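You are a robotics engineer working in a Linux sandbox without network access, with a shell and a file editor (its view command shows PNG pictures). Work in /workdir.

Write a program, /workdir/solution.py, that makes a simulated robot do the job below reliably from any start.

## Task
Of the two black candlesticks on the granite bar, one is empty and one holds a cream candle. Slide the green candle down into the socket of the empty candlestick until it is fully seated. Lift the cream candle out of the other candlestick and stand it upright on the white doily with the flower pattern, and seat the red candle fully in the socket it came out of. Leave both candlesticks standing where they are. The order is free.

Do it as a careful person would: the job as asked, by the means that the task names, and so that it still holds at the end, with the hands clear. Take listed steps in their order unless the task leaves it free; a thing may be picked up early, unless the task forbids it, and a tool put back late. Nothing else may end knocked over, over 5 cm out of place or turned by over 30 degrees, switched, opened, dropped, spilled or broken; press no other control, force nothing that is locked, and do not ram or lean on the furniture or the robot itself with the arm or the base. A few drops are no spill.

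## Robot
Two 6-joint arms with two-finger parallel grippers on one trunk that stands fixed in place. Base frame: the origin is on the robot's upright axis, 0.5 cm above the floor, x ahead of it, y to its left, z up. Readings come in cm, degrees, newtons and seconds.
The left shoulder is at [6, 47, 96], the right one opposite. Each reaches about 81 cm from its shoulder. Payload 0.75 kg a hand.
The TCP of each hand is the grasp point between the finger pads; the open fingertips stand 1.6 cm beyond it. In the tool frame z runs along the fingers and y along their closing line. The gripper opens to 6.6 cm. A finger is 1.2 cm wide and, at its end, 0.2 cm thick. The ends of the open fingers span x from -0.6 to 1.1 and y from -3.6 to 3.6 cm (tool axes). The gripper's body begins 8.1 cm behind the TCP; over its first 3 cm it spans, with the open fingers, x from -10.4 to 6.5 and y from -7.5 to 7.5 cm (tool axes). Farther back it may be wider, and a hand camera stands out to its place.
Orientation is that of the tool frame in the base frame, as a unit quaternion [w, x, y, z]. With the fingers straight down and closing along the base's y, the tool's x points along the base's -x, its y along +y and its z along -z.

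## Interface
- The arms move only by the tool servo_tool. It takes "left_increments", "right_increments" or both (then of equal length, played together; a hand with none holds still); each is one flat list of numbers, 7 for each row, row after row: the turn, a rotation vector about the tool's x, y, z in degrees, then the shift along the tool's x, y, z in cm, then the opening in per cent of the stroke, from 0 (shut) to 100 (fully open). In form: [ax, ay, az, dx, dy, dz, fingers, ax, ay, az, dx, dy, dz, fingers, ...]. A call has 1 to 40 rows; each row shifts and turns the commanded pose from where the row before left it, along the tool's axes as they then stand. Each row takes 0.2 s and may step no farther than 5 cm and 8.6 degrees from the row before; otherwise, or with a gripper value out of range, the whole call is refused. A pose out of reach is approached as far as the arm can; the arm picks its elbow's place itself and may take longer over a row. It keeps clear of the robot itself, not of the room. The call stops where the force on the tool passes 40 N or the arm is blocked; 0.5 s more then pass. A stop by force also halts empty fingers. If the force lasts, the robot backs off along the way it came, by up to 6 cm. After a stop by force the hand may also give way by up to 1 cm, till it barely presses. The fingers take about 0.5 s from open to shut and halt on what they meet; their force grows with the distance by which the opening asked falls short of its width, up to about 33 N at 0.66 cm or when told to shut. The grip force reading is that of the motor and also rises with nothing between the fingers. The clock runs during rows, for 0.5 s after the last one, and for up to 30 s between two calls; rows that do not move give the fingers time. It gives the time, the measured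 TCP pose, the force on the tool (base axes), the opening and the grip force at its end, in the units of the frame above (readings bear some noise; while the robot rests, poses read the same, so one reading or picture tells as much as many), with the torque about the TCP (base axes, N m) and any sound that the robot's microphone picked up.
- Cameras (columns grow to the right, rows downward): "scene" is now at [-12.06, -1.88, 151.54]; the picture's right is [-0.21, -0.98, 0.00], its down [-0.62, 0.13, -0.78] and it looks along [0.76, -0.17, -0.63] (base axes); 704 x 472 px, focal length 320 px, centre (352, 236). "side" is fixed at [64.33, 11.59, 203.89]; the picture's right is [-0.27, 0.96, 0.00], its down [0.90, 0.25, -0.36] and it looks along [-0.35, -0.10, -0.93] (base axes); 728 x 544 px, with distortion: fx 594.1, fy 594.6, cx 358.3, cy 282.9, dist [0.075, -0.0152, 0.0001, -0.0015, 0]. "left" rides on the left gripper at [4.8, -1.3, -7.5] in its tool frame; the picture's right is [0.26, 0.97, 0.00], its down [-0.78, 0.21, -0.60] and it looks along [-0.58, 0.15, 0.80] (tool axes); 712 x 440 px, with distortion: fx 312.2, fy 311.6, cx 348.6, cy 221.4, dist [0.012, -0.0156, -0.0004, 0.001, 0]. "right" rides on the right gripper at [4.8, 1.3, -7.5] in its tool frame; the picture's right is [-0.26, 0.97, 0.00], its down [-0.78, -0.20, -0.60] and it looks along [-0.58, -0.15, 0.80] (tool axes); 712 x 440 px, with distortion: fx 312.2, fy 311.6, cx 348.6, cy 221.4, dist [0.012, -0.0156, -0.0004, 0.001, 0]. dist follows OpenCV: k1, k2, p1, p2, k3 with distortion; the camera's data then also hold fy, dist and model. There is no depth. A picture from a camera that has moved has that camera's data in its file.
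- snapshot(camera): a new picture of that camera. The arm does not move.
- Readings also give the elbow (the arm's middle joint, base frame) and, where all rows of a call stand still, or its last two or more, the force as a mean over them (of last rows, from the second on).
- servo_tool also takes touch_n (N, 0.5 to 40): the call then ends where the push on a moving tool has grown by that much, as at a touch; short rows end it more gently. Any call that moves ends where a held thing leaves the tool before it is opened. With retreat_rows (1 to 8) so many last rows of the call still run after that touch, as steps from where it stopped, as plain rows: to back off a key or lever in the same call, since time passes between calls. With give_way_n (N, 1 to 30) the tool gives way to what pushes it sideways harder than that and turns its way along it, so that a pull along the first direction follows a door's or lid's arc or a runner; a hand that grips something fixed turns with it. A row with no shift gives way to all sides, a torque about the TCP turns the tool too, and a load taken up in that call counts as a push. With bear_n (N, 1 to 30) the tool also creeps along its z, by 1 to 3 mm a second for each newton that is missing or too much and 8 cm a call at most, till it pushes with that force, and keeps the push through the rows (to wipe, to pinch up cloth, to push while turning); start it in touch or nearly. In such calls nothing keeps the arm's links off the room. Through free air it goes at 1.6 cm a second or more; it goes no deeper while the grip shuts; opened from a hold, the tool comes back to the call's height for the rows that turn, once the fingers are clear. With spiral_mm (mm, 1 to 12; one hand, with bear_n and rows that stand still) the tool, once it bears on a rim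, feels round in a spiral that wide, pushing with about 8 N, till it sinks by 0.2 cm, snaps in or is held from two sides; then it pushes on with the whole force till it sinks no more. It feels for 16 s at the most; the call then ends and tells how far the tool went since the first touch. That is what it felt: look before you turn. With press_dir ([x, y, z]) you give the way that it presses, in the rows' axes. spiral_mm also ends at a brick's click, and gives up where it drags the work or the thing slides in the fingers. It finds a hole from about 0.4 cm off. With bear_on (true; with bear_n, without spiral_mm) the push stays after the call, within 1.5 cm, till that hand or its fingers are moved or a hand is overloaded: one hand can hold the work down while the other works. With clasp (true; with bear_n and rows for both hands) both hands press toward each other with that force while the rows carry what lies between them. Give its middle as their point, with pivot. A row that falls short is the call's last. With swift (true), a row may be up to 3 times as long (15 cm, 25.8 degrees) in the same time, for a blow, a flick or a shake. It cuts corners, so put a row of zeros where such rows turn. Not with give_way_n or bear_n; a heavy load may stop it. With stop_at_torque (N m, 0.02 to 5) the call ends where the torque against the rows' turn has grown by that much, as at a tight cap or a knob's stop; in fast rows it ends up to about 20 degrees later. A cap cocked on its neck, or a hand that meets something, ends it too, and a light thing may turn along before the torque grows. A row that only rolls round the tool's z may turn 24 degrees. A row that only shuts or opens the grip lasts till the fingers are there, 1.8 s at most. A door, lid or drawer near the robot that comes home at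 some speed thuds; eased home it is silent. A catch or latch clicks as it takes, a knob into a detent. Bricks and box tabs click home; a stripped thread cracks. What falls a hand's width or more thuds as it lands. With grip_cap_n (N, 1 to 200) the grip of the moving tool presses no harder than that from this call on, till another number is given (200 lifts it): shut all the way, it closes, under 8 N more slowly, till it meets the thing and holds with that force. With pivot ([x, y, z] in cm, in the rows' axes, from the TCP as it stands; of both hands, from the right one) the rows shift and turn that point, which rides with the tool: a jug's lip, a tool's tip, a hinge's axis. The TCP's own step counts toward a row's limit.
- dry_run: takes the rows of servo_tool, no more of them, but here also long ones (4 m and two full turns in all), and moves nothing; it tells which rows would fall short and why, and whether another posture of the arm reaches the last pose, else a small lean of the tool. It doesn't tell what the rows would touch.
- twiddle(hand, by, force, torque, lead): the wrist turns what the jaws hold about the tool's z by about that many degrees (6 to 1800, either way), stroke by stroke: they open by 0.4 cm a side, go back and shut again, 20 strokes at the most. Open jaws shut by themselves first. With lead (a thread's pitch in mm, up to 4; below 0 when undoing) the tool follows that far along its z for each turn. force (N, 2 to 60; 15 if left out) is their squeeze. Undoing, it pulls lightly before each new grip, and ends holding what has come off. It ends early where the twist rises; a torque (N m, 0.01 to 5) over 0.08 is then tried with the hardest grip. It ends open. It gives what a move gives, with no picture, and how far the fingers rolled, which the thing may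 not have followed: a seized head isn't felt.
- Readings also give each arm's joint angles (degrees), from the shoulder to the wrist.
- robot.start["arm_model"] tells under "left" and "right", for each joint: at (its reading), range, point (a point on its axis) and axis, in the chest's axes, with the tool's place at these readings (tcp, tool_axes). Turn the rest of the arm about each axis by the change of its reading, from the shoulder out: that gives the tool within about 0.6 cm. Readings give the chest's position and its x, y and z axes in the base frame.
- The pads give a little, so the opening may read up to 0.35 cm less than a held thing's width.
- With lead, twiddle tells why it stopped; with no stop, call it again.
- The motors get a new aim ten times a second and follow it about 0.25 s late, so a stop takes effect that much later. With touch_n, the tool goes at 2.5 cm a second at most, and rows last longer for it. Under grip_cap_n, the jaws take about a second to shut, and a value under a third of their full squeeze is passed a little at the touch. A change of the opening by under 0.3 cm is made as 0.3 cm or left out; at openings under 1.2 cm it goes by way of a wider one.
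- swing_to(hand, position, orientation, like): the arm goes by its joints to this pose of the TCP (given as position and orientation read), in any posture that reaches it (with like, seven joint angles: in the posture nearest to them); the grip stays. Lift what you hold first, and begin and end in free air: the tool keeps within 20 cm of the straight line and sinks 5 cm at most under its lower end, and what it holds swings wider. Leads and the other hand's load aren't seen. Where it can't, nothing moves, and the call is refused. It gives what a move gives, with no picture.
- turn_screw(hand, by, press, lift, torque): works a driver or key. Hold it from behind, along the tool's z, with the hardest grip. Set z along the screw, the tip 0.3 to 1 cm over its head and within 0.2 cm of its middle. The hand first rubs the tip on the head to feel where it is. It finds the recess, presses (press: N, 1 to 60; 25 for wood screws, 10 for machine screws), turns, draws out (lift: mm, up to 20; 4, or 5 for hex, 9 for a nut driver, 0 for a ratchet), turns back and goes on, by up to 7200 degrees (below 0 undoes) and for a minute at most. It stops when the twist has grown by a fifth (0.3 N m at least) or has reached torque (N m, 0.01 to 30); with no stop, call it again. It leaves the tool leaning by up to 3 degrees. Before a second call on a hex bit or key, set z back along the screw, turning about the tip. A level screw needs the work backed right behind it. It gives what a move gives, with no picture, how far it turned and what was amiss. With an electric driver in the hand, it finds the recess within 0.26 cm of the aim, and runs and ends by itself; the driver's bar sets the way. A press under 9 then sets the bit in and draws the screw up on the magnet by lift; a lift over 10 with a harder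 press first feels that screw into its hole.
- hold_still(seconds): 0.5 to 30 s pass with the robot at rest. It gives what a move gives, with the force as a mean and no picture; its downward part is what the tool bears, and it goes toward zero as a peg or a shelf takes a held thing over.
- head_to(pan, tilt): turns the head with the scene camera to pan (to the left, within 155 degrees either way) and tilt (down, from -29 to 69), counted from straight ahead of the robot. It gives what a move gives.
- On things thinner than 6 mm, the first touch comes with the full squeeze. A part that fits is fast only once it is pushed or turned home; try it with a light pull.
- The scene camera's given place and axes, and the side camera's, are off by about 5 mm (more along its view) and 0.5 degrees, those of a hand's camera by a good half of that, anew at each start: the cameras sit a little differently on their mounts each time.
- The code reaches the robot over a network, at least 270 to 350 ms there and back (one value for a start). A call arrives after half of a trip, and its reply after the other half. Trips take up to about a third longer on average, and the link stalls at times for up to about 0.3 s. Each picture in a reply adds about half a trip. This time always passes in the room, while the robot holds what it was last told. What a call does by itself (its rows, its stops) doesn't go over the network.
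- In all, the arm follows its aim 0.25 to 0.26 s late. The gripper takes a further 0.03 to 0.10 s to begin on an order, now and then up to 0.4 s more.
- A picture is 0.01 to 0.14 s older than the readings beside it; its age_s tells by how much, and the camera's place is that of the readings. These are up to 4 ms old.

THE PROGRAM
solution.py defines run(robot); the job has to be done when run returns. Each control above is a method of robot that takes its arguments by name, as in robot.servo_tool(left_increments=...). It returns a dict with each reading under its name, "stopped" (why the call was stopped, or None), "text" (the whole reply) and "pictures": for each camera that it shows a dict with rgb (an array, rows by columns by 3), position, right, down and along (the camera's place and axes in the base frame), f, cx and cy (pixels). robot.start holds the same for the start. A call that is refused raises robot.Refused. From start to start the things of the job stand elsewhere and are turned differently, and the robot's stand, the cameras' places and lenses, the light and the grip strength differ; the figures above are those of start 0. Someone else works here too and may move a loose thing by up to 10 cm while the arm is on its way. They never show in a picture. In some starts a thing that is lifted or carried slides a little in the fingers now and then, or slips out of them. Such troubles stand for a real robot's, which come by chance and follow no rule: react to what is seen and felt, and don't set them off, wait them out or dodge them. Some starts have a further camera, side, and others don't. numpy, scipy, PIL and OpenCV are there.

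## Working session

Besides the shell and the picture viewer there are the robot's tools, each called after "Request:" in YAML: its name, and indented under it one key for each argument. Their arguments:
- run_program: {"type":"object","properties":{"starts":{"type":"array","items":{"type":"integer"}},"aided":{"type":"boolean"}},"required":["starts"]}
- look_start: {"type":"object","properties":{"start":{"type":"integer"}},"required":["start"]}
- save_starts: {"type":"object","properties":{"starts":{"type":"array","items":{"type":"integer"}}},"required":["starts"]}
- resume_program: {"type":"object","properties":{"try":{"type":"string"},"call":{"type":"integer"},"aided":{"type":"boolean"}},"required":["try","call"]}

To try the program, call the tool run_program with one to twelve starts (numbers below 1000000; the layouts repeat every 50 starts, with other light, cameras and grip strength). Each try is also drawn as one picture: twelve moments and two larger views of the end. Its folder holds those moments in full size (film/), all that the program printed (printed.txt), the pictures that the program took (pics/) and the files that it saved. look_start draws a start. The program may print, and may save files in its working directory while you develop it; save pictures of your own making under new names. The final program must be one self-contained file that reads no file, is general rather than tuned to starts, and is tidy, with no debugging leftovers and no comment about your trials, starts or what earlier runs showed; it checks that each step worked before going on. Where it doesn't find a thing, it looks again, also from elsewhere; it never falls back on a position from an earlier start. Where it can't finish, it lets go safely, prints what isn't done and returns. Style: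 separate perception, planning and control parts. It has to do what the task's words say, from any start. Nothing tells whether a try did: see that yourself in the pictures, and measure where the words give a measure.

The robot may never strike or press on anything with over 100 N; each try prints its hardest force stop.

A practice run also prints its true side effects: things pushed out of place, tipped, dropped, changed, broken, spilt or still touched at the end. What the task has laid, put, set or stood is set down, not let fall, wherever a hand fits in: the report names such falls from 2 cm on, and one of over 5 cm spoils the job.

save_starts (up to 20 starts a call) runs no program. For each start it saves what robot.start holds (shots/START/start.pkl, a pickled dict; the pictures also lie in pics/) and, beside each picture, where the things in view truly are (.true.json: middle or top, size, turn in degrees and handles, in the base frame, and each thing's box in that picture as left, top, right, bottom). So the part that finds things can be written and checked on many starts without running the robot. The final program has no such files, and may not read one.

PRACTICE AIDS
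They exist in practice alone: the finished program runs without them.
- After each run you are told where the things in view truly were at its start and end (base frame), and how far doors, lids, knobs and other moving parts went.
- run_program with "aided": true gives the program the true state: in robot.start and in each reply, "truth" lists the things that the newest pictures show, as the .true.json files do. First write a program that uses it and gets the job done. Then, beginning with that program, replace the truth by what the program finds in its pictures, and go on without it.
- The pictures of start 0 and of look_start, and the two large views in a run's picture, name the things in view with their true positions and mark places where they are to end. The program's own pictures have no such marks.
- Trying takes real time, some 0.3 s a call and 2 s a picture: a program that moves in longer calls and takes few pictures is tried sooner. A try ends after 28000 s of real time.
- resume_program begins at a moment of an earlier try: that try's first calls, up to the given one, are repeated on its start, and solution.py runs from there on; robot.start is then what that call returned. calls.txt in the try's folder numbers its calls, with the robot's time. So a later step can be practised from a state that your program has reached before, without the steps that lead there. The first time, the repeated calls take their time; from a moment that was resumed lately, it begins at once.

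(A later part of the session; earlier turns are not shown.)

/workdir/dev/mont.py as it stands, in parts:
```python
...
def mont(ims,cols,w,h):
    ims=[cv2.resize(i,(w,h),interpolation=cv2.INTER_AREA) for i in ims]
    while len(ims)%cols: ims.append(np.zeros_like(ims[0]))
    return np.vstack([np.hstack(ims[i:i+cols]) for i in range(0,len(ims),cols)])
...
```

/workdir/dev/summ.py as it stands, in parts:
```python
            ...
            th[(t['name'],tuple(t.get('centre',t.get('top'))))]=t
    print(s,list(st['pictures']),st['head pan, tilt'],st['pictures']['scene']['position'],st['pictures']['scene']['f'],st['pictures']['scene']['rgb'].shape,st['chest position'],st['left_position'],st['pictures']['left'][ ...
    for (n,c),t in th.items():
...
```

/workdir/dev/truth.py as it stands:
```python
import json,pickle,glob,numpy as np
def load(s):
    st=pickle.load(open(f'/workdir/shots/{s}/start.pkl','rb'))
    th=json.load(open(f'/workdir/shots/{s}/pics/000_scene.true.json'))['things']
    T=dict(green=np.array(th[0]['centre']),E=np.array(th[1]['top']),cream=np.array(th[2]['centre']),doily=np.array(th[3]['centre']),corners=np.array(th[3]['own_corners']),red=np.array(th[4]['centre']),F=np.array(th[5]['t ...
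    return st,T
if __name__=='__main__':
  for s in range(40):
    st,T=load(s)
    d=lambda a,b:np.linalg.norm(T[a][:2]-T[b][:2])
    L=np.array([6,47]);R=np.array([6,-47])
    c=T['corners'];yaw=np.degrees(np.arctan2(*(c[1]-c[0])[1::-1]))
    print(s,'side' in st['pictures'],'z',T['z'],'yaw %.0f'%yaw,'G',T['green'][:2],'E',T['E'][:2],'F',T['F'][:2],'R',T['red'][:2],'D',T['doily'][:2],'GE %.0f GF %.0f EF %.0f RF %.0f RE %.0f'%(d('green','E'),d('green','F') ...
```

View /workdir/dev/m.png

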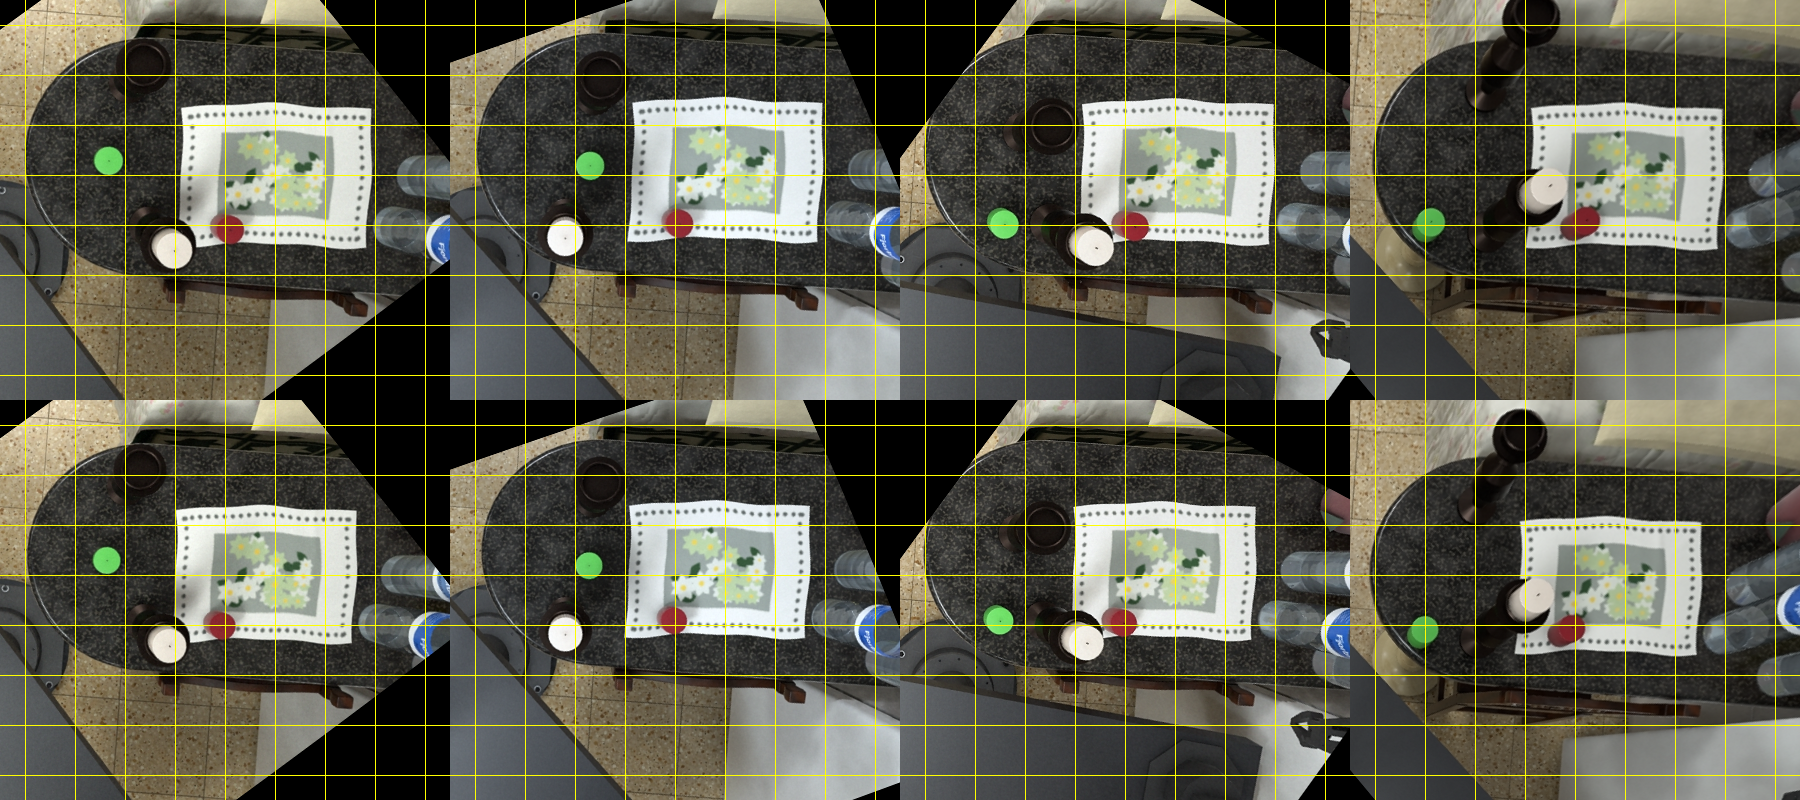

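```bash
cd /workdir; mkdir -p src; cat > src/a_head.py <<'E'
"""Seats a green and a red candle in two candlesticks and stands a cream one on a doily.

Lengths are in cm. A thing's place is the middle of its foot, in the base frame.
"""
from dataclasses import dataclass, field

import cv2
import numpy as np
from scipy import ndimage
from scipy.spatial.transform import Rotation

UP = np.array([0.0, 0.0, 1.0])
CANDLE_R, CANDLE_H = 2.7, 5.5
STICK_R, SEAT_H, RIM_H = 4.5, 25.15, 26.6
DOILY_HALF = np.array([19.1, 14.0])
GRIP_H = 4.0


def unit(v):
    return v / np.maximum(np.linalg.norm(v, axis=-1, keepdims=True), 1e-12)


def rotation(vector):
    return Rotation.from_rotvec(vector).as_matrix()


def rotation_vector(matrix):
    return Rotation.from_matrix(matrix).as_rotvec()


def turn_onto(a, b):
    """The smallest rotation that takes direction a to direction b."""
    cross = np.cross(a, b)
    return rotation(unit(cross) * np.arctan2(np.linalg.norm(cross), a @ b))


@dataclass
class Pose:
    """A frame: its origin and its axes as columns."""
    p: np.ndarray
    R: np.ndarray

    def __matmul__(self, other):
        return Pose(self.p + self.R @ other.p, self.R @ other.R)

    def inverse(self):
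        return Pose(-self.R.T @ self.p, self.R.T)

    def apply(self, points):
        return points @ self.R.T + self.p

    def shifted(self, shift):
        return Pose(self.p + shift, self.R)

    def steps_to(self, other, cm, degrees):
        """Origins and axes along the straight way to another pose, without the first."""
        turn = rotation_vector(self.R.T @ other.R)
        count = max(np.linalg.norm(other.p - self.p) / cm, np.degrees(np.linalg.norm(turn)) / degrees)
        share = np.linspace(0, 1, max(1, int(np.ceil(count))) + 1)[1:, None]
        return self.p + share * (other.p - self.p), self.R @ rotation(share * turn)


E
cat > src/c_plan.py <<'E'
# ------------------------------------------------------------------ planning

def tool_axes(heading, pitch):
    """Tool axes with the fingers along a heading, pitched down, and closing level."""
    heading, pitch = np.broadcast_arrays(heading, pitch)
    z = np.stack([np.cos(heading) * np.cos(pitch), np.sin(heading) * np.cos(pitch), -np.sin(pitch)], -1)
    y = np.stack([-np.sin(heading), np.cos(heading), np.zeros(heading.shape)], -1)
    return np.stack([np.cross(y, z), y, z], -1)


class Linkage:
    """One arm's kinematics, elbow up, and its bulk as spheres."""

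    def __init__(self, side, start):
        model = start["arm_model"][side]
        points = np.array(model["point"])
        self.shoulder = points[1] + start["chest position"]
        self.upper = np.linalg.norm(points[3] - points[1])
        self.fore = np.linalg.norm(points[5] - points[3])
        self.hand = np.linalg.norm(model["tcp"] - points[5])
        self.inward = -1.0 if side == "left" else 1.0
        half = [(0.2, 3.5, 1.0, 0.7), (0.2, 3.8, -0.6, 1.0), (0.2, 4.3, -2.6, 1.6), (0.4, 4.9, -5.0, 2.4),
                (1.0, 5.2, -7.5, 2.4), (-1.5, 5.2, -8.0, 2.4), (1.5, 2.2, -10.0, 2.8), (-2.0, 2.2, -10.0, 2.8)]
        middle = [(4.9, 1.3 * self.inward, -8.2, 1.8), (-5.5, 0, -11.5, 2.6), (-8.2, 0, -10.8, 3.2),
                  (0, 0, -13.5, 4.0), (-1.5, 0, -17.0, 4.5), (0, 0, -20.0, 4.2)]
        spheres = np.array(half + [(x, -y, z, r) for x, y, z, r in half] + middle)
        self.hand_centres = spheres[:, :3]
        self.fore_shares = np.linspace(0.15, 1, 6)
        self.radii = np.r_[spheres[:, 3], np.linspace(4.0, 5.5, 6)]

    def solve(self, p, R):
        """Joint angles (rad), spare reach, wrist and elbow for arrays of tool poses."""
        wrist = p - self.hand * R[..., 2]
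        w = wrist - self.shoulder
        swing = np.arctan2(w[..., 1], w[..., 0])
        span = np.linalg.norm(w, axis=-1)
        lean = np.arctan2(np.hypot(w[..., 0], w[..., 1]), w[..., 2])

        def corner(near, far):
            return np.arccos(np.clip((near ** 2 + span ** 2 - far ** 2) / (2 * near * span), -1, 1))

        upper, fore = lean - corner(self.upper, self.fore), lean + corner(self.fore, self.upper)
        frame = tool_axes(swing, fore - np.pi / 2)
        M = np.swapaxes(frame, -1, -2) @ R
        joints = np.stack([swing, upper, fore - upper, np.arctan2(M[..., 1, 2], M[..., 0, 2]),
                           np.arccos(np.clip(M[..., 2, 2], -1, 1)), np.arctan2(M[..., 2, 1], -M[..., 2, 0])], -1)
        return joints, self.upper + self.fore - span, wrist, wrist - self.fore * frame[..., 2]

    def joints(self, pose):
        return self.solve(pose.p, pose.R)[0]

    def pose(self, q):
        frame = tool_axes(q[0], q[1] + q[2] - np.pi / 2)
        R = frame @ Rotation.from_euler("ZYZ", q[3:]).as_matrix()
        elbow = self.shoulder + self.upper * tool_axes(q[0], q[1] - np.pi / 2)[:, 2]
        return Pose(elbow + self.fore * frame[:, 2] + self.hand * R[:, 2], R)

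    def bulk_and_strain(self, p, R):
        """Sphere centres, and a cost that grows near the joints' ends and singular postures."""
        joints, spare, wrist, elbow = self.solve(p, R)
        q = np.degrees(joints)
        hand = p[..., None, :] + self.hand_centres @ np.swapaxes(R, -1, -2)
        fore = wrist[..., None, :] + self.fore_shares[:, None] * (elbow - wrist)[..., None, :]
        off_axis = np.linalg.norm((wrist - self.shoulder)[..., :2], axis=-1)
        margins = [(spare, 1.0, 4.0), (q[..., 4], 10, 26), (122 - q[..., 4], 4, 10), (81 - q[..., 1], 3, 10),
                   (166 - q[..., 2], 8, 20), (175 - abs(q[..., 3]), 30, 80), (175 - abs(q[..., 5]), 20, 60),
                   (off_axis, 7, 15)]
        return np.concatenate([hand, fore], -2), sum(barrier(*m) for m in margins)


def barrier(value, least, ample):
    """No cost from ample on, 1 at least, and steeply more below that."""
    short = np.maximum(ample - value, 0) / (ample - least)
    return short ** 2 + 30 * np.maximum(short - 1, 0)


class Room:
    """What an arm has to keep clear of."""
    STICK_BULK = [(STICK_R, 0, 2.0), (2.5, 2, 7), (4.0, 7, 17), (2.5, 17, 24), (STICK_R, 24, SEAT_H),
                  (3.6, SEAT_H, RIM_H)]

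    def __init__(self, world, without=()):
        posts = [(*p[:2], CANDLE_R, p[2], p[2] + CANDLE_H + 0.7)
                 for name, p in world.candles.items() if name not in without]
        for name, p in world.sticks.items():
            if name not in without:
                posts += [(*p[:2], r, p[2] + low, p[2] + high) for r, low, high in self.STICK_BULK]
        self.posts = np.array(posts)
        self.doily = world.doily

    def cost(self, centres, radii, ample, over_bar):
        """Cost of nearness to the things, to the bar, and to the bottles and fridge beyond the doily."""
        total = barrier((centres[..., 2] - radii).min(-1) - self.doily.p[2], *over_bar)
        beyond = (centres - self.doily.p) @ self.doily.R[:, 0] + radii
        total += barrier(DOILY_HALF[0] + 2.0 - beyond.max(-1), 1.0, 7.0)
        gap = np.full(total.shape, np.inf)
        for x, y, r, low, high in self.posts:
            side = np.hypot(centres[..., 0] - x, centres[..., 1] - y) - r
            over = np.maximum(centres[..., 2] - high, low - centres[..., 2])
            away = np.hypot(np.maximum(side, 0), np.maximum(over, 0)) + np.minimum(np.maximum(side, over), 0)
            gap = np.minimum(gap, (away - radii).min(-1))
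        return total + 2 * barrier(gap, 1.0, ample)


@dataclass
class Transfer:
    """How one hand takes a candle from one place to another."""
    cost: float
    side: str
    pitch: float
    take_heading: float
    put_heading: float
    goal: np.ndarray


PITCHES = np.radians(np.arange(22, 75, 4))
BEST_PITCH = np.radians(48)
HEADINGS = np.radians(np.arange(-90, 91, 6))
STAND_OFF, LIFT = 9.0, 4.0


def socket_view_shift(link, R):
    """From over a socket to a place beside it where the held candle doesn't hide it."""
    ahead = unit(R[..., 2] * [1, 1, 0])
    return -7.5 * link.inward * R[..., 1] - 5.0 * ahead


def station_costs(link, room, foot, socket=False, pitches=PITCHES):
    """Costs, by pitch and heading, of handling a candle at foot, and those headings."""
    reach = foot - link.shoulder
    headings = np.arctan2(reach[1], reach[0]) + HEADINGS
    R = tool_axes(headings[None, :], np.asarray(pitches)[:, None])
    back = -R[..., 2]
    shifts = [0 * back, 0.5 * STAND_OFF * back, STAND_OFF * back, 0 * back + LIFT * UP]
    if socket:
        shifts += [share * socket_view_shift(link, R) + LIFT * UP for share in (0.5, 1)]
    p = foot + GRIP_H * UP + np.array(shifts)
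    centres, strain = link.bulk_and_strain(p, np.broadcast_to(R, p.shape + (3,)))
    cost = (strain + room.cost(centres, link.radii, 5.0, (0.8, 2.0))).max(0)
    return cost + 0.15 * HEADINGS ** 2, headings


def plan_transfer(links, world, colour, source, goals, target):
    """The best hand, pitch and headings. goals are (place, extra cost); source and target name candlesticks."""
    options = []
    for side, link in links.items():
        take, take_headings = station_costs(link, Room(world, (colour, source)), world.candles[colour])
        for goal, extra in goals:
            put, put_headings = station_costs(link, Room(world, (colour, target)), goal, target is not None)
            total = take.min(1) + put.min(1) + 1.5 * (PITCHES - BEST_PITCH) ** 2 + extra
            i = total.argmin()
            options.append(Transfer(total[i], side, PITCHES[i], take_headings[take[i].argmin()],
                                    put_headings[put[i].argmin()], goal))
    return min(options, key=lambda option: option.cost)


def doily_spots(world):
    """Places well inside the doily, the middle preferred."""
    return [(world.doily.apply(np.array([x, y, 0.1])), 0.01 * (x * x + y * y))
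            for x in (-8, -4, 0, 4) for y in (-6, -3, 0, 3, 6)]


def plan_route(link, room, start, end, loaded):
    """A clear way between two tool poses, as (cost, poses), by a cross-entropy search over three via points."""
    def coordinates(pose):
        heading = np.arctan2(-pose.R[0, 1], pose.R[1, 1])
        ahead = np.array([np.cos(heading), np.sin(heading), 0])
        return np.r_[pose.p, heading, np.arctan2(-pose.R[2, 2], pose.R[:, 2] @ ahead)]

    def spread(vias):
        knots = np.concatenate([np.broadcast_to(first, (len(vias), 1, 5)), vias,
                                np.broadcast_to(last, (len(vias), 1, 5))], 1)
        share = np.linspace(0, 1, 8)[1:, None]
        way = knots[:, :-1, None] + share * np.diff(knots, axis=1)[:, :, None]
        legs = np.linalg.norm(np.diff(knots, axis=1) * [1, 1, 1, 20, 20], axis=-1)
        return way.reshape(len(vias), -1, 5), legs

    def hazard(way):
        p = way[..., :3]
        centres, strain = link.bulk_and_strain(p, tool_axes(way[..., 3], way[..., 4]))
        radii = link.radii
        if loaded:
            centres = np.concatenate([centres, (p + (CANDLE_H / 2 - GRIP_H) * UP)[..., None, :]], -2)
            radii = np.r_[radii, 3.3]
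        return strain + room.cost(centres, radii, 7.0, (1.0, 3.0))

    first, last = coordinates(start), coordinates(end)
    line = first + np.array([0.25, 0.5, 0.75])[:, None] * (last - first)
    home = np.r_[unit((link.shoulder - line[1, :3]) * [1, 1, 0]), 0, 0]
    high = line.copy()
    high[:, 2] = room.doily.p[2] + 40
    random = np.random.default_rng(0)
    best = (np.inf, None, None)
    for mean in (line, line + 12 * home, high + 5 * home):
        width = np.tile([6, 6, 6, 0.25, 0.0 if loaded else 0.2], (3, 1))
        for _ in range(8):
            vias = mean + width * random.standard_normal((60, 3, 5))
            vias[0] = mean
            way, legs = spread(vias)
            risk = hazard(way)
            cost = risk.max(1) + 2 * risk.mean(1) + 0.01 * legs.sum(1) + 0.0004 * (legs ** 2).sum(1)
            order = cost.argsort()
            if cost[order[0]] < best[0]:
                best = (cost[order[0]], risk[order[0]].max(), way[order[0]])
            mean, width = vias[order[:8]].mean(0), 0.5 * width + 0.5 * vias[order[:8]].std(0)
    poses = [Pose(w[:3], tool_axes(w[3], w[4])) for w in best[2][1:-2]]
    return best[1], poses + [end]


E
cat > dev/plantest.py <<'E'
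import sys,time; sys.path.insert(0,'/workdir/dev')
from truth import *
exec(open('/workdir/src/a_head.py').read()+open('/workdir/src/c_plan.py').read())
from types import SimpleNamespace as NS
def world_of(T):
    c=T['corners']; ex=unit((c[1]-c[0])*[1,1,0])
    return NS(candles={k:T[k]-[0,0,2.75] for k in['green','red','cream']},sticks={'empty':T['E']-[0,0,25.15],'full':T['F']-[0,0,25.15]},doily=Pose(T['doily'],np.column_stack([ex,np.cross(UP,ex),UP])))
if __name__=='__main__':
  for s in range(40):
    st,T=load(s); w=world_of(T); links={h:Linkage(h,st) for h in['left','right']}; out=[]; t=time.time()
    home={h:Pose(np.array(st[h+'_position']),tool_axes(0.,np.pi/2)) for h in links}
    for col,src,tg in [('green',None,'empty'),('cream','full',None),('red',None,'full')]:
        goals=[(w.sticks[tg]+SEAT_H*UP,0)] if tg else doily_spots(w)
        p=plan_transfer(links,w,col,src,goals,tg); L=links[p.side]
        R0=tool_axes(p.take_heading,p.pitch); R1=tool_axes(p.put_heading,p.pitch)
        g0=w.candles[col]+GRIP_H*UP; g1=p.goal+(GRIP_H+LIFT)*UP+(socket_view_shift(L,R1) if tg else 0)
        c0,_=plan_route(L,Room(w),home[p.side],Pose(g0-9*R0[:,2],R0),False)
        c1,_=plan_route(L,Room(w,(col,)),Pose(g0+LIFT*UP,R0),Pose(g1,R1),True)
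        out.append('%s %s c%.1f p%.0f h%.0f/%.0f r%.1f/%.1f'%(col[0],p.side[0],p.cost,*np.degrees([p.pitch,p.take_heading,p.put_heading]),c0,c1))
        w.candles[col]=p.goal
    print(s,' | '.join(out),'%.1fs'%(time.time()-t))
E
python3 dev/plantest.py
```

```text
0 g l c0.1 p38 h-23/-37 r0.3/0.4 | c r c0.4 p46 h50/24 r0.3/0.5 | r r c0.0 p50 h50/50 r0.3/0.4 3.7s
1 g l c1.0 p38 h-39/-39 r0.8/0.7 | c r c0.4 p46 h39/23 r0.3/0.6 | r r c0.1 p46 h60/39 r0.3/0.4 3.7s
2 g l c0.1 p38 h-22/-31 r0.3/0.4 | c r c0.5 p34 h45/52 r0.3/0.5 | r r c0.0 p46 h60/45 r0.3/0.4 3.5s
3 g l c1.6 p30 h-66/-35 r0.3/0.9 | c r c0.2 p46 h57/30 r0.3/0.6 | r r c0.0 p50 h15/57 r0.3/0.4 3.6s
4 g l c0.3 p34 h-76/-45 r0.3/0.4 | c r c0.1 p50 h51/37 r0.3/0.6 | r r c0.0 p54 h43/51 r0.3/0.4 3.5s
5 g l c1.1 p26 h-87/-44 r0.4/0.4 | c r c0.1 p50 h52/44 r0.3/0.6 | r r c0.0 p50 h60/52 r0.3/0.4 3.7s
6 g l c0.3 p34 h-62/-38 r0.3/0.4 | c r c0.3 p38 h60/38 r0.3/0.6 | r r c0.0 p42 h12/60 r0.3/0.4 3.5s
7 g l c0.0 p42 h-36/-29 r0.3/0.4 | c r c0.2 p42 h55/33 r0.3/0.5 | r r c0.0 p46 h61/55 r0.3/0.4 3.7s
8 g l c0.0 p50 h-76/-40 r0.3/0.4 | c r c0.2 p42 h54/29 r0.3/0.6 | r r c0.0 p46 h62/54 r0.3/0.4 3.5s
9 g l c0.1 p42 h-63/-42 r0.3/0.4 | c r c0.2 p42 h59/64 r0.3/0.6 | r r c0.0 p42 h67/59 r0.3/0.4 3.7s
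10 g l c0.0 p50 h-37/-37 r0.3/0.4 | c r c0.2 p46 h57/33 r0.3/0.5 | r r c0.0 p50 h54/57 r0.3/0.4 3.4s
11 g l c0.1 p38 h-30/-41 r0.3/0.4 | c r c0.4 p46 h52/22 r0.3/0.6 | r r c0.0 p50 h43/52 r0.3/0.4 3.7s
12 g l c0.8 p46 h-17/-42 r0.3/0.4 | c r c0.2 p42 h52/35 r0.3/0.6 | r r c0.0 p54 h32/52 r0.3/0.4 3.5s
13 g l c0.0 p46 h-34/-48 r0.3/0.4 | c r c0.1 p50 h49/36 r0.3/0.7 | r r c0.0 p50 h55/49 r0.3/0.4 3.8s
14 g l c0.1 p38 h-22/-37 r0.3/0.4 | c r c0.5 p46 h46/27 r0.3/0.6 | r r c0.0 p50 h47/46 r0.3/0.4 3.5s
15 g r c2.4 p26 h-7/47 r0.3/0.7 | c r c0.1 p54 h52/46 r0.3/0.7 | r r c0.0 p50 h8/52 r0.3/0.4 3.8s
16 g l c1.4 p42 h-100/-37 r1.2/0.7 | c r c0.2 p50 h63/24 r0.3/0.7 | r r c0.0 p50 h51/63 r0.3/0.4 3.4s
17 g l c14.3 p22 h-97/-46 r0.3/0.4 | c r c0.1 p50 h45/39 r0.3/0.7 | r r c0.0 p50 h50/45 r0.3/0.4 3.8s
18 g l c0.2 p30 h-79/-32 r0.3/0.4 | c r c0.2 p46 h54/43 r0.3/0.7 | r r c0.0 p50 h49/54 r0.3/0.4 3.4s
19 g l c1.1 p26 h-87/-31 r0.3/0.4 | c r c0.4 p38 h43/43 r0.3/0.6 | r r c0.0 p46 h53/43 r0.3/0.4 3.7s
20 g l c0.6 p34 h-69/-32 r0.3/0.4 | c r c0.3 p38 h54/41 r0.3/0.6 | r r c0.1 p38 h9/54 r0.3/0.4 3.4s
21 g l c0.1 p38 h-77/-33 r0.3/0.4 | c r c0.4 p46 h46/22 r0.3/0.6 | r r c0.0 p46 h55/46 r0.3/0.4 3.8s
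22 g l c0.1 p38 h-36/-44 r0.3/0.4 | c r c0.2 p46 h38/28 r0.3/0.6 | r r c0.1 p46 h58/38 r0.3/0.4 3.5s
23 g l c0.4 p42 h-30/-38 r0.3/0.4 | c r c0.2 p46 h50/21 r0.3/0.6 | r r c0.0 p46 h56/50 r0.3/0.4 3.7s
24 g l c0.0 p50 h-39/-29 r0.3/0.4 | c r c0.9 p26 h60/58 r0.3/0.7 | r l c0.5 p30 h-4/-5 r0.3/0.4 3.4s
25 g l c0.0 p50 h-82/-28 r0.3/0.4 | c r c0.4 p34 h53/56 r0.3/0.5 | r r c0.1 p34 h60/53 r0.3/0.4 3.7s
26 g l c0.0 p50 h-37/-41 r0.3/0.4 | c r c0.2 p46 h54/27 r0.3/0.7 | r r c0.0 p46 h62/54 r0.3/0.4 3.4s
27 g l c1.4 p26 h-93/-40 r0.3/0.4 | c r c0.1 p42 h46/41 r0.3/0.6 | r r c0.0 p42 h7/46 r0.3/0.4 3.8s
28 g l c0.6 p46 h-83/-30 r0.4/0.4 | c r c0.4 p38 h62/56 r0.3/0.6 | r r c0.0 p46 h11/62 r0.3/0.4 3.4s
29 g l c9.3 p50 h-66/-41 r1.4/1.1 | c r c0.1 p50 h56/47 r0.3/0.6 | r r c0.0 p50 h58/56 r0.3/0.4 3.7s
30 g l c0.0 p46 h-83/-35 r0.3/0.4 | c r c0.1 p50 h57/38 r0.3/0.7 | r r c0.0 p50 h58/57 r0.3/0.4 3.5s
31 g l c0.0 p50 h-32/-39 r0.3/0.4 | c r c0.2 p42 h56/40 r0.3/0.6 | r r c0.0 p50 h55/56 r0.3/0.4 3.7s
32 g l c0.1 p34 h-75/-31 r0.3/0.4 | c r c0.2 p42 h57/43 r0.3/0.5 | r r c0.0 p50 h52/57 r0.3/0.4 3.3s
33 g l c0.1 p38 h-29/-38 r0.3/0.4 | c r c0.2 p42 h47/35 r0.3/0.5 | r r c0.0 p46 h55/47 r0.3/0.4 3.8s
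34 g l c0.3 p30 h-20/-40 r0.3/0.4 | c r c0.4 p38 h43/42 r0.3/0.6 | r r c0.0 p46 h52/43 r0.3/0.4 3.4s
35 g l c0.1 p34 h-81/-29 r0.3/0.4 | c r c0.4 p38 h49/52 r0.3/0.6 | r r c0.0 p42 h55/49 r0.3/0.4 3.7s
36 g l c0.1 p38 h-63/-29 r0.3/0.4 | c r c0.3 p42 h54/25 r0.3/0.6 | r r c0.0 p42 h58/54 r0.3/0.4 3.4s
37 g l c0.4 p34 h-23/-27 r0.3/0.4 | c r c0.2 p42 h51/31 r0.3/0.6 | r r c0.0 p42 h59/51 r0.3/0.4 3.8s
38 g l c0.0 p50 h-27/-33 r0.3/0.4 | c r c0.3 p34 h58/47 r0.3/0.5 | r r c0.0 p50 h50/58 r0.3/0.4 3.4s
39 g l c0.0 p42 h-23/-36 r0.3/0.4 | c r c0.1 p50 h53/41 r0.3/0.6 | r r c0.0 p50 h54/53 r0.3/0.4 3.8s
```

```bash
cd /workdir; df -h . | tail -1; cat > src/z_dev.py <<'E'


# ---- development wrapper
_run = run
def run(robot):
    import pickle, traceback
    log = []
    def slim(r):
        r = dict(r); r.pop('text', None)
        r['pictures'] = {c: {k: v for k, v in p.items() if k != 'rgb'} for c, p in (r.get('pictures') or {}).items()}
        if 'truth' in r: r['truth'] = [t for t in r['truth'] if 'magnet' not in t['name']]
        return r
    class Spy:
        Refused = robot.Refused
        start = robot.start
        def __getattr__(self, name):
            def call(**k):
                r = getattr(robot, name)(**k)
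                log.append((name, k, slim(r)))
                if r.get('stopped'): print('   STOPPED', r['stopped'])
                extra = [l for l in r.get('text','').split('\n') if any(w in l.lower() for w in ('sound', 'heard', 'thud', 'click', 'micro'))]
                if extra: print('   SOUND', extra)
                return r
            return call
    def note(tag, **k): log.append(('note', tag, k))
    globals()['NOTE'] = note
    log.append(('start', {}, slim(robot.start)))
    try:
        _run(Spy())
    except Exception:
        print(traceback.format_exc())
        raise
    finally:
        pickle.dump(log, open('log.pkl', 'wb'))
E
cat > src/x_aided.py <<'E'
from types import SimpleNamespace as NS
def run(robot):
    st=robot.start; S=NS(r=st)
    def truth():
        th=S.r['truth']; c=[t for t in th if t['name']=='votive candle']; k=[t for t in th if t['name']=='candlestick socket']; d=[t for t in th if t['name']=='lace doily'][0]
        cc=np.array(d['own_corners']); ex=unit((cc[1]-cc[0])*[1,1,0])
        return NS(candles={n:np.array(t['centre'])-2.75*UP for n,t in zip(['green','cream','red'],c)},tilt={n:t['tilt'] for n,t in zip(['green','cream','red'],c)},sticks={n:np.array(t['top'])-SEAT_H*UP for n,t in zip(['empty','full'],k)},doily=Pose(np.array(d['centre']),np.column_stack([ex,np.cross(UP,ex),UP])))
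    def read(h):
        q=S.r[h+'_orientation']; return Pose(np.array(S.r[h+'_position']),Rotation.from_quat(q[1:]+q[:1]).as_matrix())
    links={h:Linkage(h,st) for h in['left','right']}; cmd={h:read(h) for h in links}; home=dict(cmd); grip={h:100 for h in links}
    def follow(h,poses,cm=2.5,deg=6,**k):
        rows=[]
        for P in poses:
            for p,R in zip(*cmd[h].steps_to(P,cm,deg)):
                rows.append([*np.degrees(rotation_vector(cmd[h].R.T@R)),*(cmd[h].R.T@(p-cmd[h].p)),grip[h]]); cmd[h]=Pose(p,R)
        for i in range(0,len(rows),40):
            S.r=robot.servo_tool(**{h+'_increments':[float(x) for r in rows[i:i+40] for x in r]},**k)
            if S.r['stopped']: cmd[h]=read(h)
    def snap(h,tag,cams=None):
        NOTE(tag,side=h)
        for c in cams or [h]: robot.snapshot(camera=c)
    def tell(h,col,tag):
        w=truth(); P=read(h); NOTE('cmd',side=h,p=cmd[h].p,R=cmd[h].R,col=col,label=tag)
        print(col,tag,'lag',np.round(cmd[h].p-P.p,2),np.round(np.degrees(links[h].joints(cmd[h])-links[h].joints(P)),2),'candle-tcp',np.round(w.candles[col]+GRIP_H*UP-P.p,2),'tilt',w.tilt[col],'w',S.r[h+'_grip_width'],S.r[h+'_finger_force'],'F',S.r[h+'_wrist_force'])
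    S.r=robot.head_to(pan=-3,tilt=42); snap('left','survey',['scene'])
    for col,src,tg in [('green',None,'empty'),('cream','full',None),('red',None,'full')]:
        w=truth(); goals=[(w.sticks[tg]+SEAT_H*UP,0)] if tg else doily_spots(w)
        p=plan_transfer(links,w,col,src,goals,tg); h=p.side; L=links[h]; print(p)
        R0=tool_axes(p.take_heading,p.pitch); R1=tool_axes(p.put_heading,p.pitch)
        G=lambda: Pose(truth().candles[col]+GRIP_H*UP,R0)
        follow(h,plan_route(L,Room(w),cmd[h],G().shifted(-9*R0[:,2]),False)[1]); snap(h,col+' pre9'); tell(h,col,'pre9')
        follow(h,[G().shifted(-4.5*R0[:,2])],1.5); snap(h,col+' pre4'); tell(h,col,'pre4')
        follow(h,[G()],1); snap(h,col+' at',[h,'scene']); tell(h,col,'at')
        grip[h]=0; follow(h,[cmd[h]]); snap(h,col+' shut'); tell(h,col,'shut')
        follow(h,[cmd[h].shifted(LIFT*UP)],.8); snap(h,col+' lifted'); tell(h,col,'lifted')
        goal=lambda: truth().sticks[tg]+SEAT_H*UP if tg else p.goal
        g1=goal()+(GRIP_H+LIFT)*UP+(socket_view_shift(L,R1) if tg else 0)
        follow(h,plan_route(L,Room(truth(),(col,)),cmd[h],Pose(g1,R1),True)[1]); snap(h,col+' view'); tell(h,col,'view')
        for dz in [4,2.6,2.0,1.0,0.3,0]:
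            follow(h,[cmd[h].shifted(goal()+dz*UP-truth().candles[col])],1 if dz==4 else .4); tell(h,col,'dz %.1f err %s'%(dz,np.round(truth().candles[col]-goal(),2)))
            if dz in(2.6,0): snap(h,col+' hover%.1f'%dz,[h,'scene'])
        grip[h]=100; follow(h,[cmd[h]]); snap(h,col+' open'); tell(h,col,'open')
        follow(h,[cmd[h].shifted(-9*R1[:,2])],1); snap(h,col+' back'); print(col,'END',np.round(truth().candles[col]-goal(),2),truth().tilt[col])
        if col!='cream': follow(h,plan_route(L,Room(truth()),cmd[h],home[h],False)[1])
    snap('left','final',['scene'])
E
cat src/a_head.py src/c_plan.py src/x_aided.py src/z_dev.py > solution.py
```

```text
/dev/vda        252G  1.7G   80G   3% /
```

Request:
run_program:
  starts: [0]
  aided: true

```text
start 0: the program ran to its end; ended at 154 s after 111 calls; force stops 0; side effects: candle tipped; candle was dropped, not set down; candle was dropped, not set down; picture: runs/004_start0/film.png
truly, at the start (base frame, cm): votive candle middle [38.5, 12.2, 89.2], turned -164.0 degrees; candlestick socket top [52.7, 11.6, 111.6], turned 58.0 degrees; votive candle middle [36.3, -10.7, 114.4], turned 125.0 degrees; lace doily middle [68.4, -14.0, 86.5], its own corners [[43.9, -14.4, 86.5], [75.2, -36.2, 86.6], [91.9, -13.9, 86.5], [60.6, 7.9, 86.5]], 100% lying open; votive candle middle [54.0, -16.5, 89.3], turned -39.0 degrees; candlestick socket top [36.3, -10.7, 111.6], turned 125.0 degrees; round magnet middle [60.7, -69.7, 121.7], turned -129.0 degrees; souvenir magnet middle [65.2, -64.4, 117.3], turned -129.0 degrees; candlestick middle [36.3, -10.7, 99.8], turned 125.0 degrees; village magnet middle [65.8, -63.6, 126.8], turned -129.0 degrees; round magnet middle [60.6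, -69.7, 132.4], turned -129.0 degrees; flower magnet middle [55.8, -76.1, 131.3], turned -129.0 degrees; village magnet middle [70.9, -57.4, 122.0], turned -129.0 degrees; round magnet middle [47.8, -85.7, 117.8], turned -129.0 degrees; village magnet middle [65.2, -64.4, 133.9], turned -129.0 degrees; round magnet middle [47.2, -86.4, 123.8], turned -129.0 degrees
truly, at the end (base frame, cm): votive candle middle [35.2, 13.9, 89.2], turned -166.0 degrees; candlestick socket top [52.7, 11.6, 111.6], turned 58.0 degrees; votive candle middle [54.6, -26.5, 89.2], turned 10.0 degrees; lace doily middle [68.4, -14.0, 86.5], its own corners [[43.9, -14.4, 86.5], [75.2, -36.2, 86.6], [91.9, -13.9, 86.5], [60.6, 7.9, 86.5]], 100% lying open; votive candle middle [54.1, -15.2, 89.3], turned -55.0 degrees; candlestick socket top [36.3, -10.7, 111.6], turned 125.0 degrees; candlestick middle [36.3, -10.7, 99.8], turned 125.0 degrees; candlestick middle [52.7, 11.6, 99.8], turned 58.0 degrees
59 0.0 F [-1.8, -1.1, -0.1]
cream END [-15.37  -7.75  -0.15] 90
Transfer(cost=np.float64(0.8282819070974548), side='right', pitch=np.float64(1.0821041362364843), take_heading=np.float64(1.2124731494099894), put_heading=np.float64(0.875245703092076), goal=array([ 36.3, -10.7, 111.6]))
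red pre9 lag [ 30.37  16.85 -10.43] [  7.98 104.45 -80.65  -9.4   26.35 -20.56] candle-tcp [ 31.85  20.81 -18.38] tilt 0 w 6.59 0.1 F [1.5, -0.3, 7.0]
red pre4 lag [ 27.6   16.54 -13.68] [ -5.85  96.34 -81.37  12.36  40.37 -42.1 ] candle-tcp [ 28.34  18.52 -17.65] tilt 0 w 6.59 0.0 F [-5.0, -4.7, 5.5]
red at lag [ 24.93  16.13 -15.69] [ -6.45  87.3  -82.65  12.86  49.64 -42.27] candle-tcp [ 24.93  16.13 -15.69] tilt 0 w 6.59 0.0 F [-7.4, -4.7, -3.4]
red shut lag [ 24.87  16.1  -15.76] [ -6.59  87.14 -82.44  16.82  49.57 -46.37] candle-tcp [ 24.87  16.1  -15.76] tilt 0 w 0.0 24.4 F [-7.3, -6.1, -3.7]
red lifted lag [ 27.04  17.57 -14.16] [ -6.24  94.02 -83.92  18.76  43.22 -47.17] candle-tcp [ 27.04  17.57 -18.16] tilt 0 w 0.0 24.3 F [3.5, 2.3, -7.5]
red view lag [16.45 16.84  8.11] [  8.42  77.6  -81.93  -1.77  49.64  -4.65] candle-tcp [ 31.7   20.98 -20.94] tilt 0 w 0.0 24.4 F [4.2, 2.7, -6.3]
red dz 4.0 err [ 17.8   -4.5  -25.05] lag [ 0.87 21.61 35.97] [ 246.55   83.15 -136.54   71.99  -18.86  -78.18] candle-tcp [ 33.92  21.25 -22.13] tilt 0 w 0.0 24.8 F [4.0, 0.0, -5.5]
red dz 2.6 err [ 17.8   -4.5  -25.05] lag [-14.62  25.98  62.56] [ -73.36   73.27 -133.86   40.82   -6.94  -71.41] candle-tcp [ 36.23  21.12 -23.19] tilt 0 w 0.0 24.7 F [5.5, -2.4, -4.5]
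red dz 2.0 err [ 17.8   -4.5  -25.05] lag [-32.2   30.49  89.53] [ -51.75   74.22 -133.69   27.38   -3.31  -62.58] candle-tcp [ 36.45  21.13 -23.27] tilt 0 w 0.0 24.0 F [5.7, 0.0, -5.2]
red dz 1.0 err [ 17.8   -4.5  -25.05] lag [-50.    34.99 115.58] [ -40.7    76.44 -133.69   22.63   -1.62  -55.64] candle-tcp [ 36.45  21.13 -23.27] tilt 0 w 0.0 24.3 F [6.0, -0.8, -4.7]
red dz 0.3 err [ 17.8   -4.5  -25.05] lag [-67.8   39.49 140.93] [ -34.42   78.38 -133.69   21.09   -0.75  -50.45] candle-tcp [ 36.45  21.13 -23.27] tilt 0 w 0.0 23.9 F [5.7, -0.3, -5.0]
red dz 0.0 err [ 17.8   -4.5  -25.05] lag [-85.6   43.99 165.98] [ -30.46   79.97 -133.69   20.78   -0.28  -46.48] candle-tcp [ 36.45  21.13 -23.27] tilt 0 w 0.0 24.3 F [6.0, -0.5, -4.5]
red open lag [-85.61  44.   166.  ] [ -30.35   79.97 -133.74   20.74   -0.23  -46.59] candle-tcp [ 36.44  21.14 -23.25] tilt 0 w 6.59 0.0 F [0.7, 0.9, -0.7]
red END [ 17.8   -4.5  -25.05] 0
```

```bash
cd /workdir; cut -c1-230 runs/004_start0/printed.txt | head -36
```

```text
Transfer(cost=np.float64(0.07247863774892438), side='left', pitch=np.float64(0.6632251157578453), take_heading=np.float64(-0.4006811814919392), put_heading=np.float64(-0.6486205179939731), goal=array([ 52.7,  11.6, 111.6]))
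green pre9 lag [-0.28 -0.23 -0.3 ] [-0.44  0.33  0.33  1.01 -0.36 -0.95] candle-tcp [ 6.25 -3.   -5.84] tilt 0 w 6.61 0.0 F [0.0, 0.6, 6.3]
green pre4 lag [ 0.18 -0.54  0.28] [ 0.02  0.33 -0.93  0.02 -0.35 -0.1 ] candle-tcp [ 3.45 -1.92 -2.49] tilt 0 w 6.61 0.1 F [-7.9, 9.6, 1.8]
green at lag [ 0.2  -0.38  0.26] [ 0.11  0.14 -0.66  0.28 -0.39 -0.43] candle-tcp [ 0.2  -0.38  0.26] tilt 0 w 6.61 0.1 F [-8.9, 10.5, 3.2]
green shut lag [ 0.13 -0.28  0.3 ] [ 0.03 -0.04 -0.44  0.25 -0.21 -0.16] candle-tcp [ 0.13 -0.28  0.4 ] tilt 0 w 5.27 32.1 F [-4.9, 5.9, 3.2]
green lifted lag [ 0.2  -0.32  2.01] [ 0.03 -2.09 -0.51 -0.03 -0.09 -0.24] candle-tcp [ 0.1  -0.32  0.41] tilt 1 w 5.27 32.9 F [-1.1, 1.1, -10.2]
   STOPPED stopped in row 9 (left hand): the held thing left the tool; the commanded pose is now the measured one
   SOUND ['heard: thud']
green view lag [0. 0. 0.] [0. 0. 0. 0. 0. 0.] candle-tcp [ -2.78  -3.63 -11.87] tilt 0 w 0.0 24.2 F [-3.3, 5.2, -1.9]
green dz 4.0 err [-17.5    2.3  -25.15] lag [ 2.86 -0.37  3.49] [ 1.77  1.99 -4.94 -1.04  3.76  2.13] candle-tcp [-17.42  -1.7  -37.53] tilt 0 w 0.0 24.4 F [-9.5, 6.0, -7.9]
green dz 2.6 err [-17.5    2.3  -25.15] lag [20.24 -2.61 31.74] [ 9.88 -1.72 -6.3  -7.31  7.44  7.87] candle-tcp [-17.54  -1.64 -37.03] tilt 0 w 0.0 24.1 F [-9.0, 5.8, -8.6]
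green dz 2.0 err [-17.5    2.3  -25.15] lag [37.79 -5.02 58.64] [ 14.37  -4.04  -4.37 -10.62   7.96  10.32] candle-tcp [-17.49  -1.75 -37.28] tilt 0 w 0.0 23.8 F [-9.3, 6.4, -8.5]
green dz 1.0 err [-17.5    2.3  -25.15] lag [55.26 -7.47 84.72] [ 17.13  -4.76  -4.1  -12.75   8.45  11.89] candle-tcp [-17.52  -1.9  -37.35] tilt 0 w 0.0 23.7 F [-8.2, 5.1, -4.9]
green dz 0.3 err [-17.5    2.3  -25.15] lag [ 72.73  -9.81 110.17] [ 19.17  -6.04  -2.11 -14.45   7.73  12.97] candle-tcp [-17.55  -1.94 -37.35] tilt 0 w 0.0 24.2 F [-5.8, 3.4, -4.2]
green dz 0.0 err [-17.5    2.3  -25.15] lag [ 90.17 -12.2  135.24] [ 20.48  -5.71  -2.93 -15.4    8.49  13.78] candle-tcp [-17.61  -2.03 -37.43] tilt 0 w 0.0 23.9 F [-5.2, 1.9, -1.7]
green open lag [ 90.46 -12.34 134.72] [ 20.53  -5.77  -1.7  -15.34   7.78  13.88] candle-tcp [-17.32  -2.17 -37.95] tilt 0 w 6.59 0.1 F [-2.5, 2.3, 0.2]
green END [-17.5    2.3  -25.15] 0
Transfer(cost=np.float64(0.4110689726479907), side='right', pitch=np.float64(0.8028514559173916), take_heading=np.float64(0.875245703092076), put_heading=np.float64(0.41589865411786053), goal=array([ 69.967762  , -18.74785449,  86
cream pre9 lag [0.31 0.09 0.42] [-0.67  0.09 -0.41  0.92 -0.78 -0.48] candle-tcp [ 4.32  4.89 -6.05] tilt 0 w 6.61 0.1 F [-6.9, -8.4, -8.7]
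cream pre4 lag [ 0.48 -0.03 -0.13] [-0.91  0.3   0.08  1.05 -0.68 -0.59] candle-tcp [ 2.48  2.37 -3.37] tilt 0 w 6.61 0.0 F [-0.3, 0.4, 7.2]
cream at lag [ 0.36 -0.16 -0.11] [-0.79 -0.03  0.42  0.95 -0.78 -0.55] candle-tcp [ 0.36 -0.06 -0.11] tilt 0 w 6.61 0.0 F [-0.3, 1.5, 5.3]
cream shut lag [ 0.17 -0.11 -0.07] [-0.72  0.03  0.09  1.4  -0.12 -0.94] candle-tcp [-0.13  0.29  0.03] tilt 1 w 5.27 33.0 F [2.8, 3.5, 9.7]
cream lifted lag [0.18 0.03 0.52] [-0.53  0.1  -0.8   1.03 -0.01 -0.77] candle-tcp [-0.22  0.33 -1.98] tilt 3 w 5.29 33.8 F [-7.6, -10.5, -11.9]
   STOPPED stopped in row 23 (right hand): the held thing left the tool; the commanded pose is now the measured one
cream view lag [0. 0. 0.] [0. 0. 0. 0. 0. 0.] candle-tcp [ -1.15  -6.33 -16.15] tilt 90 w 0.0 19.0 F [16.1, 7.5, 1.9]
cream dz 4.0 err [-15.37  -7.75  -0.15] lag [6.28 2.92 0.07] [-0.18  5.82 -6.27 -0.11  1.52  0.03] candle-tcp [-10.24 -11.16 -20.23] tilt 90 w 0.0 19.1 F [-13.1, -7.4, -4.8]
cream dz 2.6 err [-15.37  -7.75  -0.15] lag [21.57 10.66  2.77] [-0.21  9.01 -5.73  0.09 -1.98 -0.39] candle-tcp [-10.32 -11.17 -20.28] tilt 90 w 0.0 19.7 F [-9.5, -5.0, -2.2]
cream dz 2.0 err [-15.37  -7.75  -0.15] lag [36.87 18.39  5.02] [-0.21 10.31 -3.26  0.12 -5.86 -0.58] candle-tcp [-10.38 -11.2  -20.18] tilt 90 w 0.0 19.8 F [-7.2, -4.1, -1.7]
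cream dz 1.0 err [-15.37  -7.75  -0.15] lag [52.11 26.07  6.35] [-0.25 12.31 -3.03  0.29 -7.96 -0.91] candle-tcp [-10.51 -11.27 -20.  ] tilt 90 w 0.0 19.2 F [-4.2, -2.4, 0.8]
cream dz 0.3 err [-15.37  -7.75  -0.15] lag [67.42 33.79  6.94] [ -0.23  12.71   0.     0.32 -11.5   -1.07] candle-tcp [-10.57 -11.3  -19.86] tilt 90 w 0.0 19.5 F [-3.1, -1.9, 1.4]
cream dz 0.0 err [-15.37  -7.75  -0.15] lag [82.75 41.52  7.13] [ -0.24  14.36   0.     0.4  -13.14  -1.23] candle-tcp [-10.61 -11.32 -19.82] tilt 90 w 0.0 19.1 F [-2.7, -1.2, 2.5]
cream open lag [82.75 41.53  7.12] [ -0.23  14.37   0.     0.39 -13.16  -1.22] candle-tcp [-10.61 -11.31 -19.83] tilt 90 w 6.59 0.0 F [-1.8, -1.1, -0.1]
cream END [-15.37  -7.75  -0.15] 90
Transfer(cost=np.float64(0.8282819070974548), side='right', pitch=np.float64(1.0821041362364843), take_heading=np.float64(1.2124731494099894), put_heading=np.float64(0.875245703092076), goal=array([ 36.3, -10.7, 111.6]))
red pre9 lag [ 30.37  16.85 -10.43] [  7.98 104.45 -80.65  -9.4   26.35 -20.56] candle-tcp [ 31.85  20.81 -18.38] tilt 0 w 6.59 0.1 F [1.5, -0.3, 7.0]
red pre4 lag [ 27.6   16.54 -13.68] [ -5.85  96.34 -81.37  12.36  40.37 -42.1 ] candle-tcp [ 28.34  18.52 -17.65] tilt 0 w 6.59 0.0 F [-5.0, -4.7, 5.5]
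```

```bash
cd /workdir; cat > dev/runs.py <<'E'
import pickle,glob,os,cv2,numpy as np
def load_run(d):
    """list of dicts for each snapshot"""
    log=pickle.load(open(d+'/log.pkl','rb'))
    files=sorted((f for f in glob.glob(d+'/pics/*.png') if not os.path.basename(f).startswith('000_')),key=lambda f:int(os.path.basename(f).split('_')[0]))
    out=[];tag='';last=log[0][2];note={}
    for name,k,r in log:
        if name=='note':
            if k!='cmd': tag=k; note=r
        elif name=='snapshot':
            f=files.pop(0); assert k['camera'] in f,(f,k)
            out.append(dict(tag=tag,note=note,cam=k['camera'],file=f,pic=r['pictures'][k['camera']],truth=r.get('truth'),read=last))
        elif 'left_position' in r: last=r
    return log,out
def pic(s):
    p=dict(s['pic']); p['rgb']=cv2.imread(s['file'])[:,:,::-1].copy(); return p
if __name__=='__main__':
    import sys; from mont import mont
    log,S=load_run(sys.argv[1]); ims=[]
    idx=eval('np.r_[%s]'%sys.argv[2]) if len(sys.argv)>2 else range(len(S))
    for i in idx:
        if i>=len(S): break
        s=S[i]; im=cv2.imread(s['file']); im=(255*(im/255.)**.7).astype(np.uint8)
        if s['cam'] in('left','right'): im=im[::-1,::-1].copy()
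        cv2.putText(im,'%d %s'%(i,s['tag']),(10,30),0,1,(0,255,255),2); ims.append(im)
    c=int(sys.argv[3]) if len(sys.argv)>3 else 3
    cv2.imwrite('/workdir/dev/m.png',mont(ims,c,1500//c,930//c))
E
python3 dev/runs.py runs/004_start0 1:4,5:7,14:17,18:20,4,17
```

```text
(no output)
```

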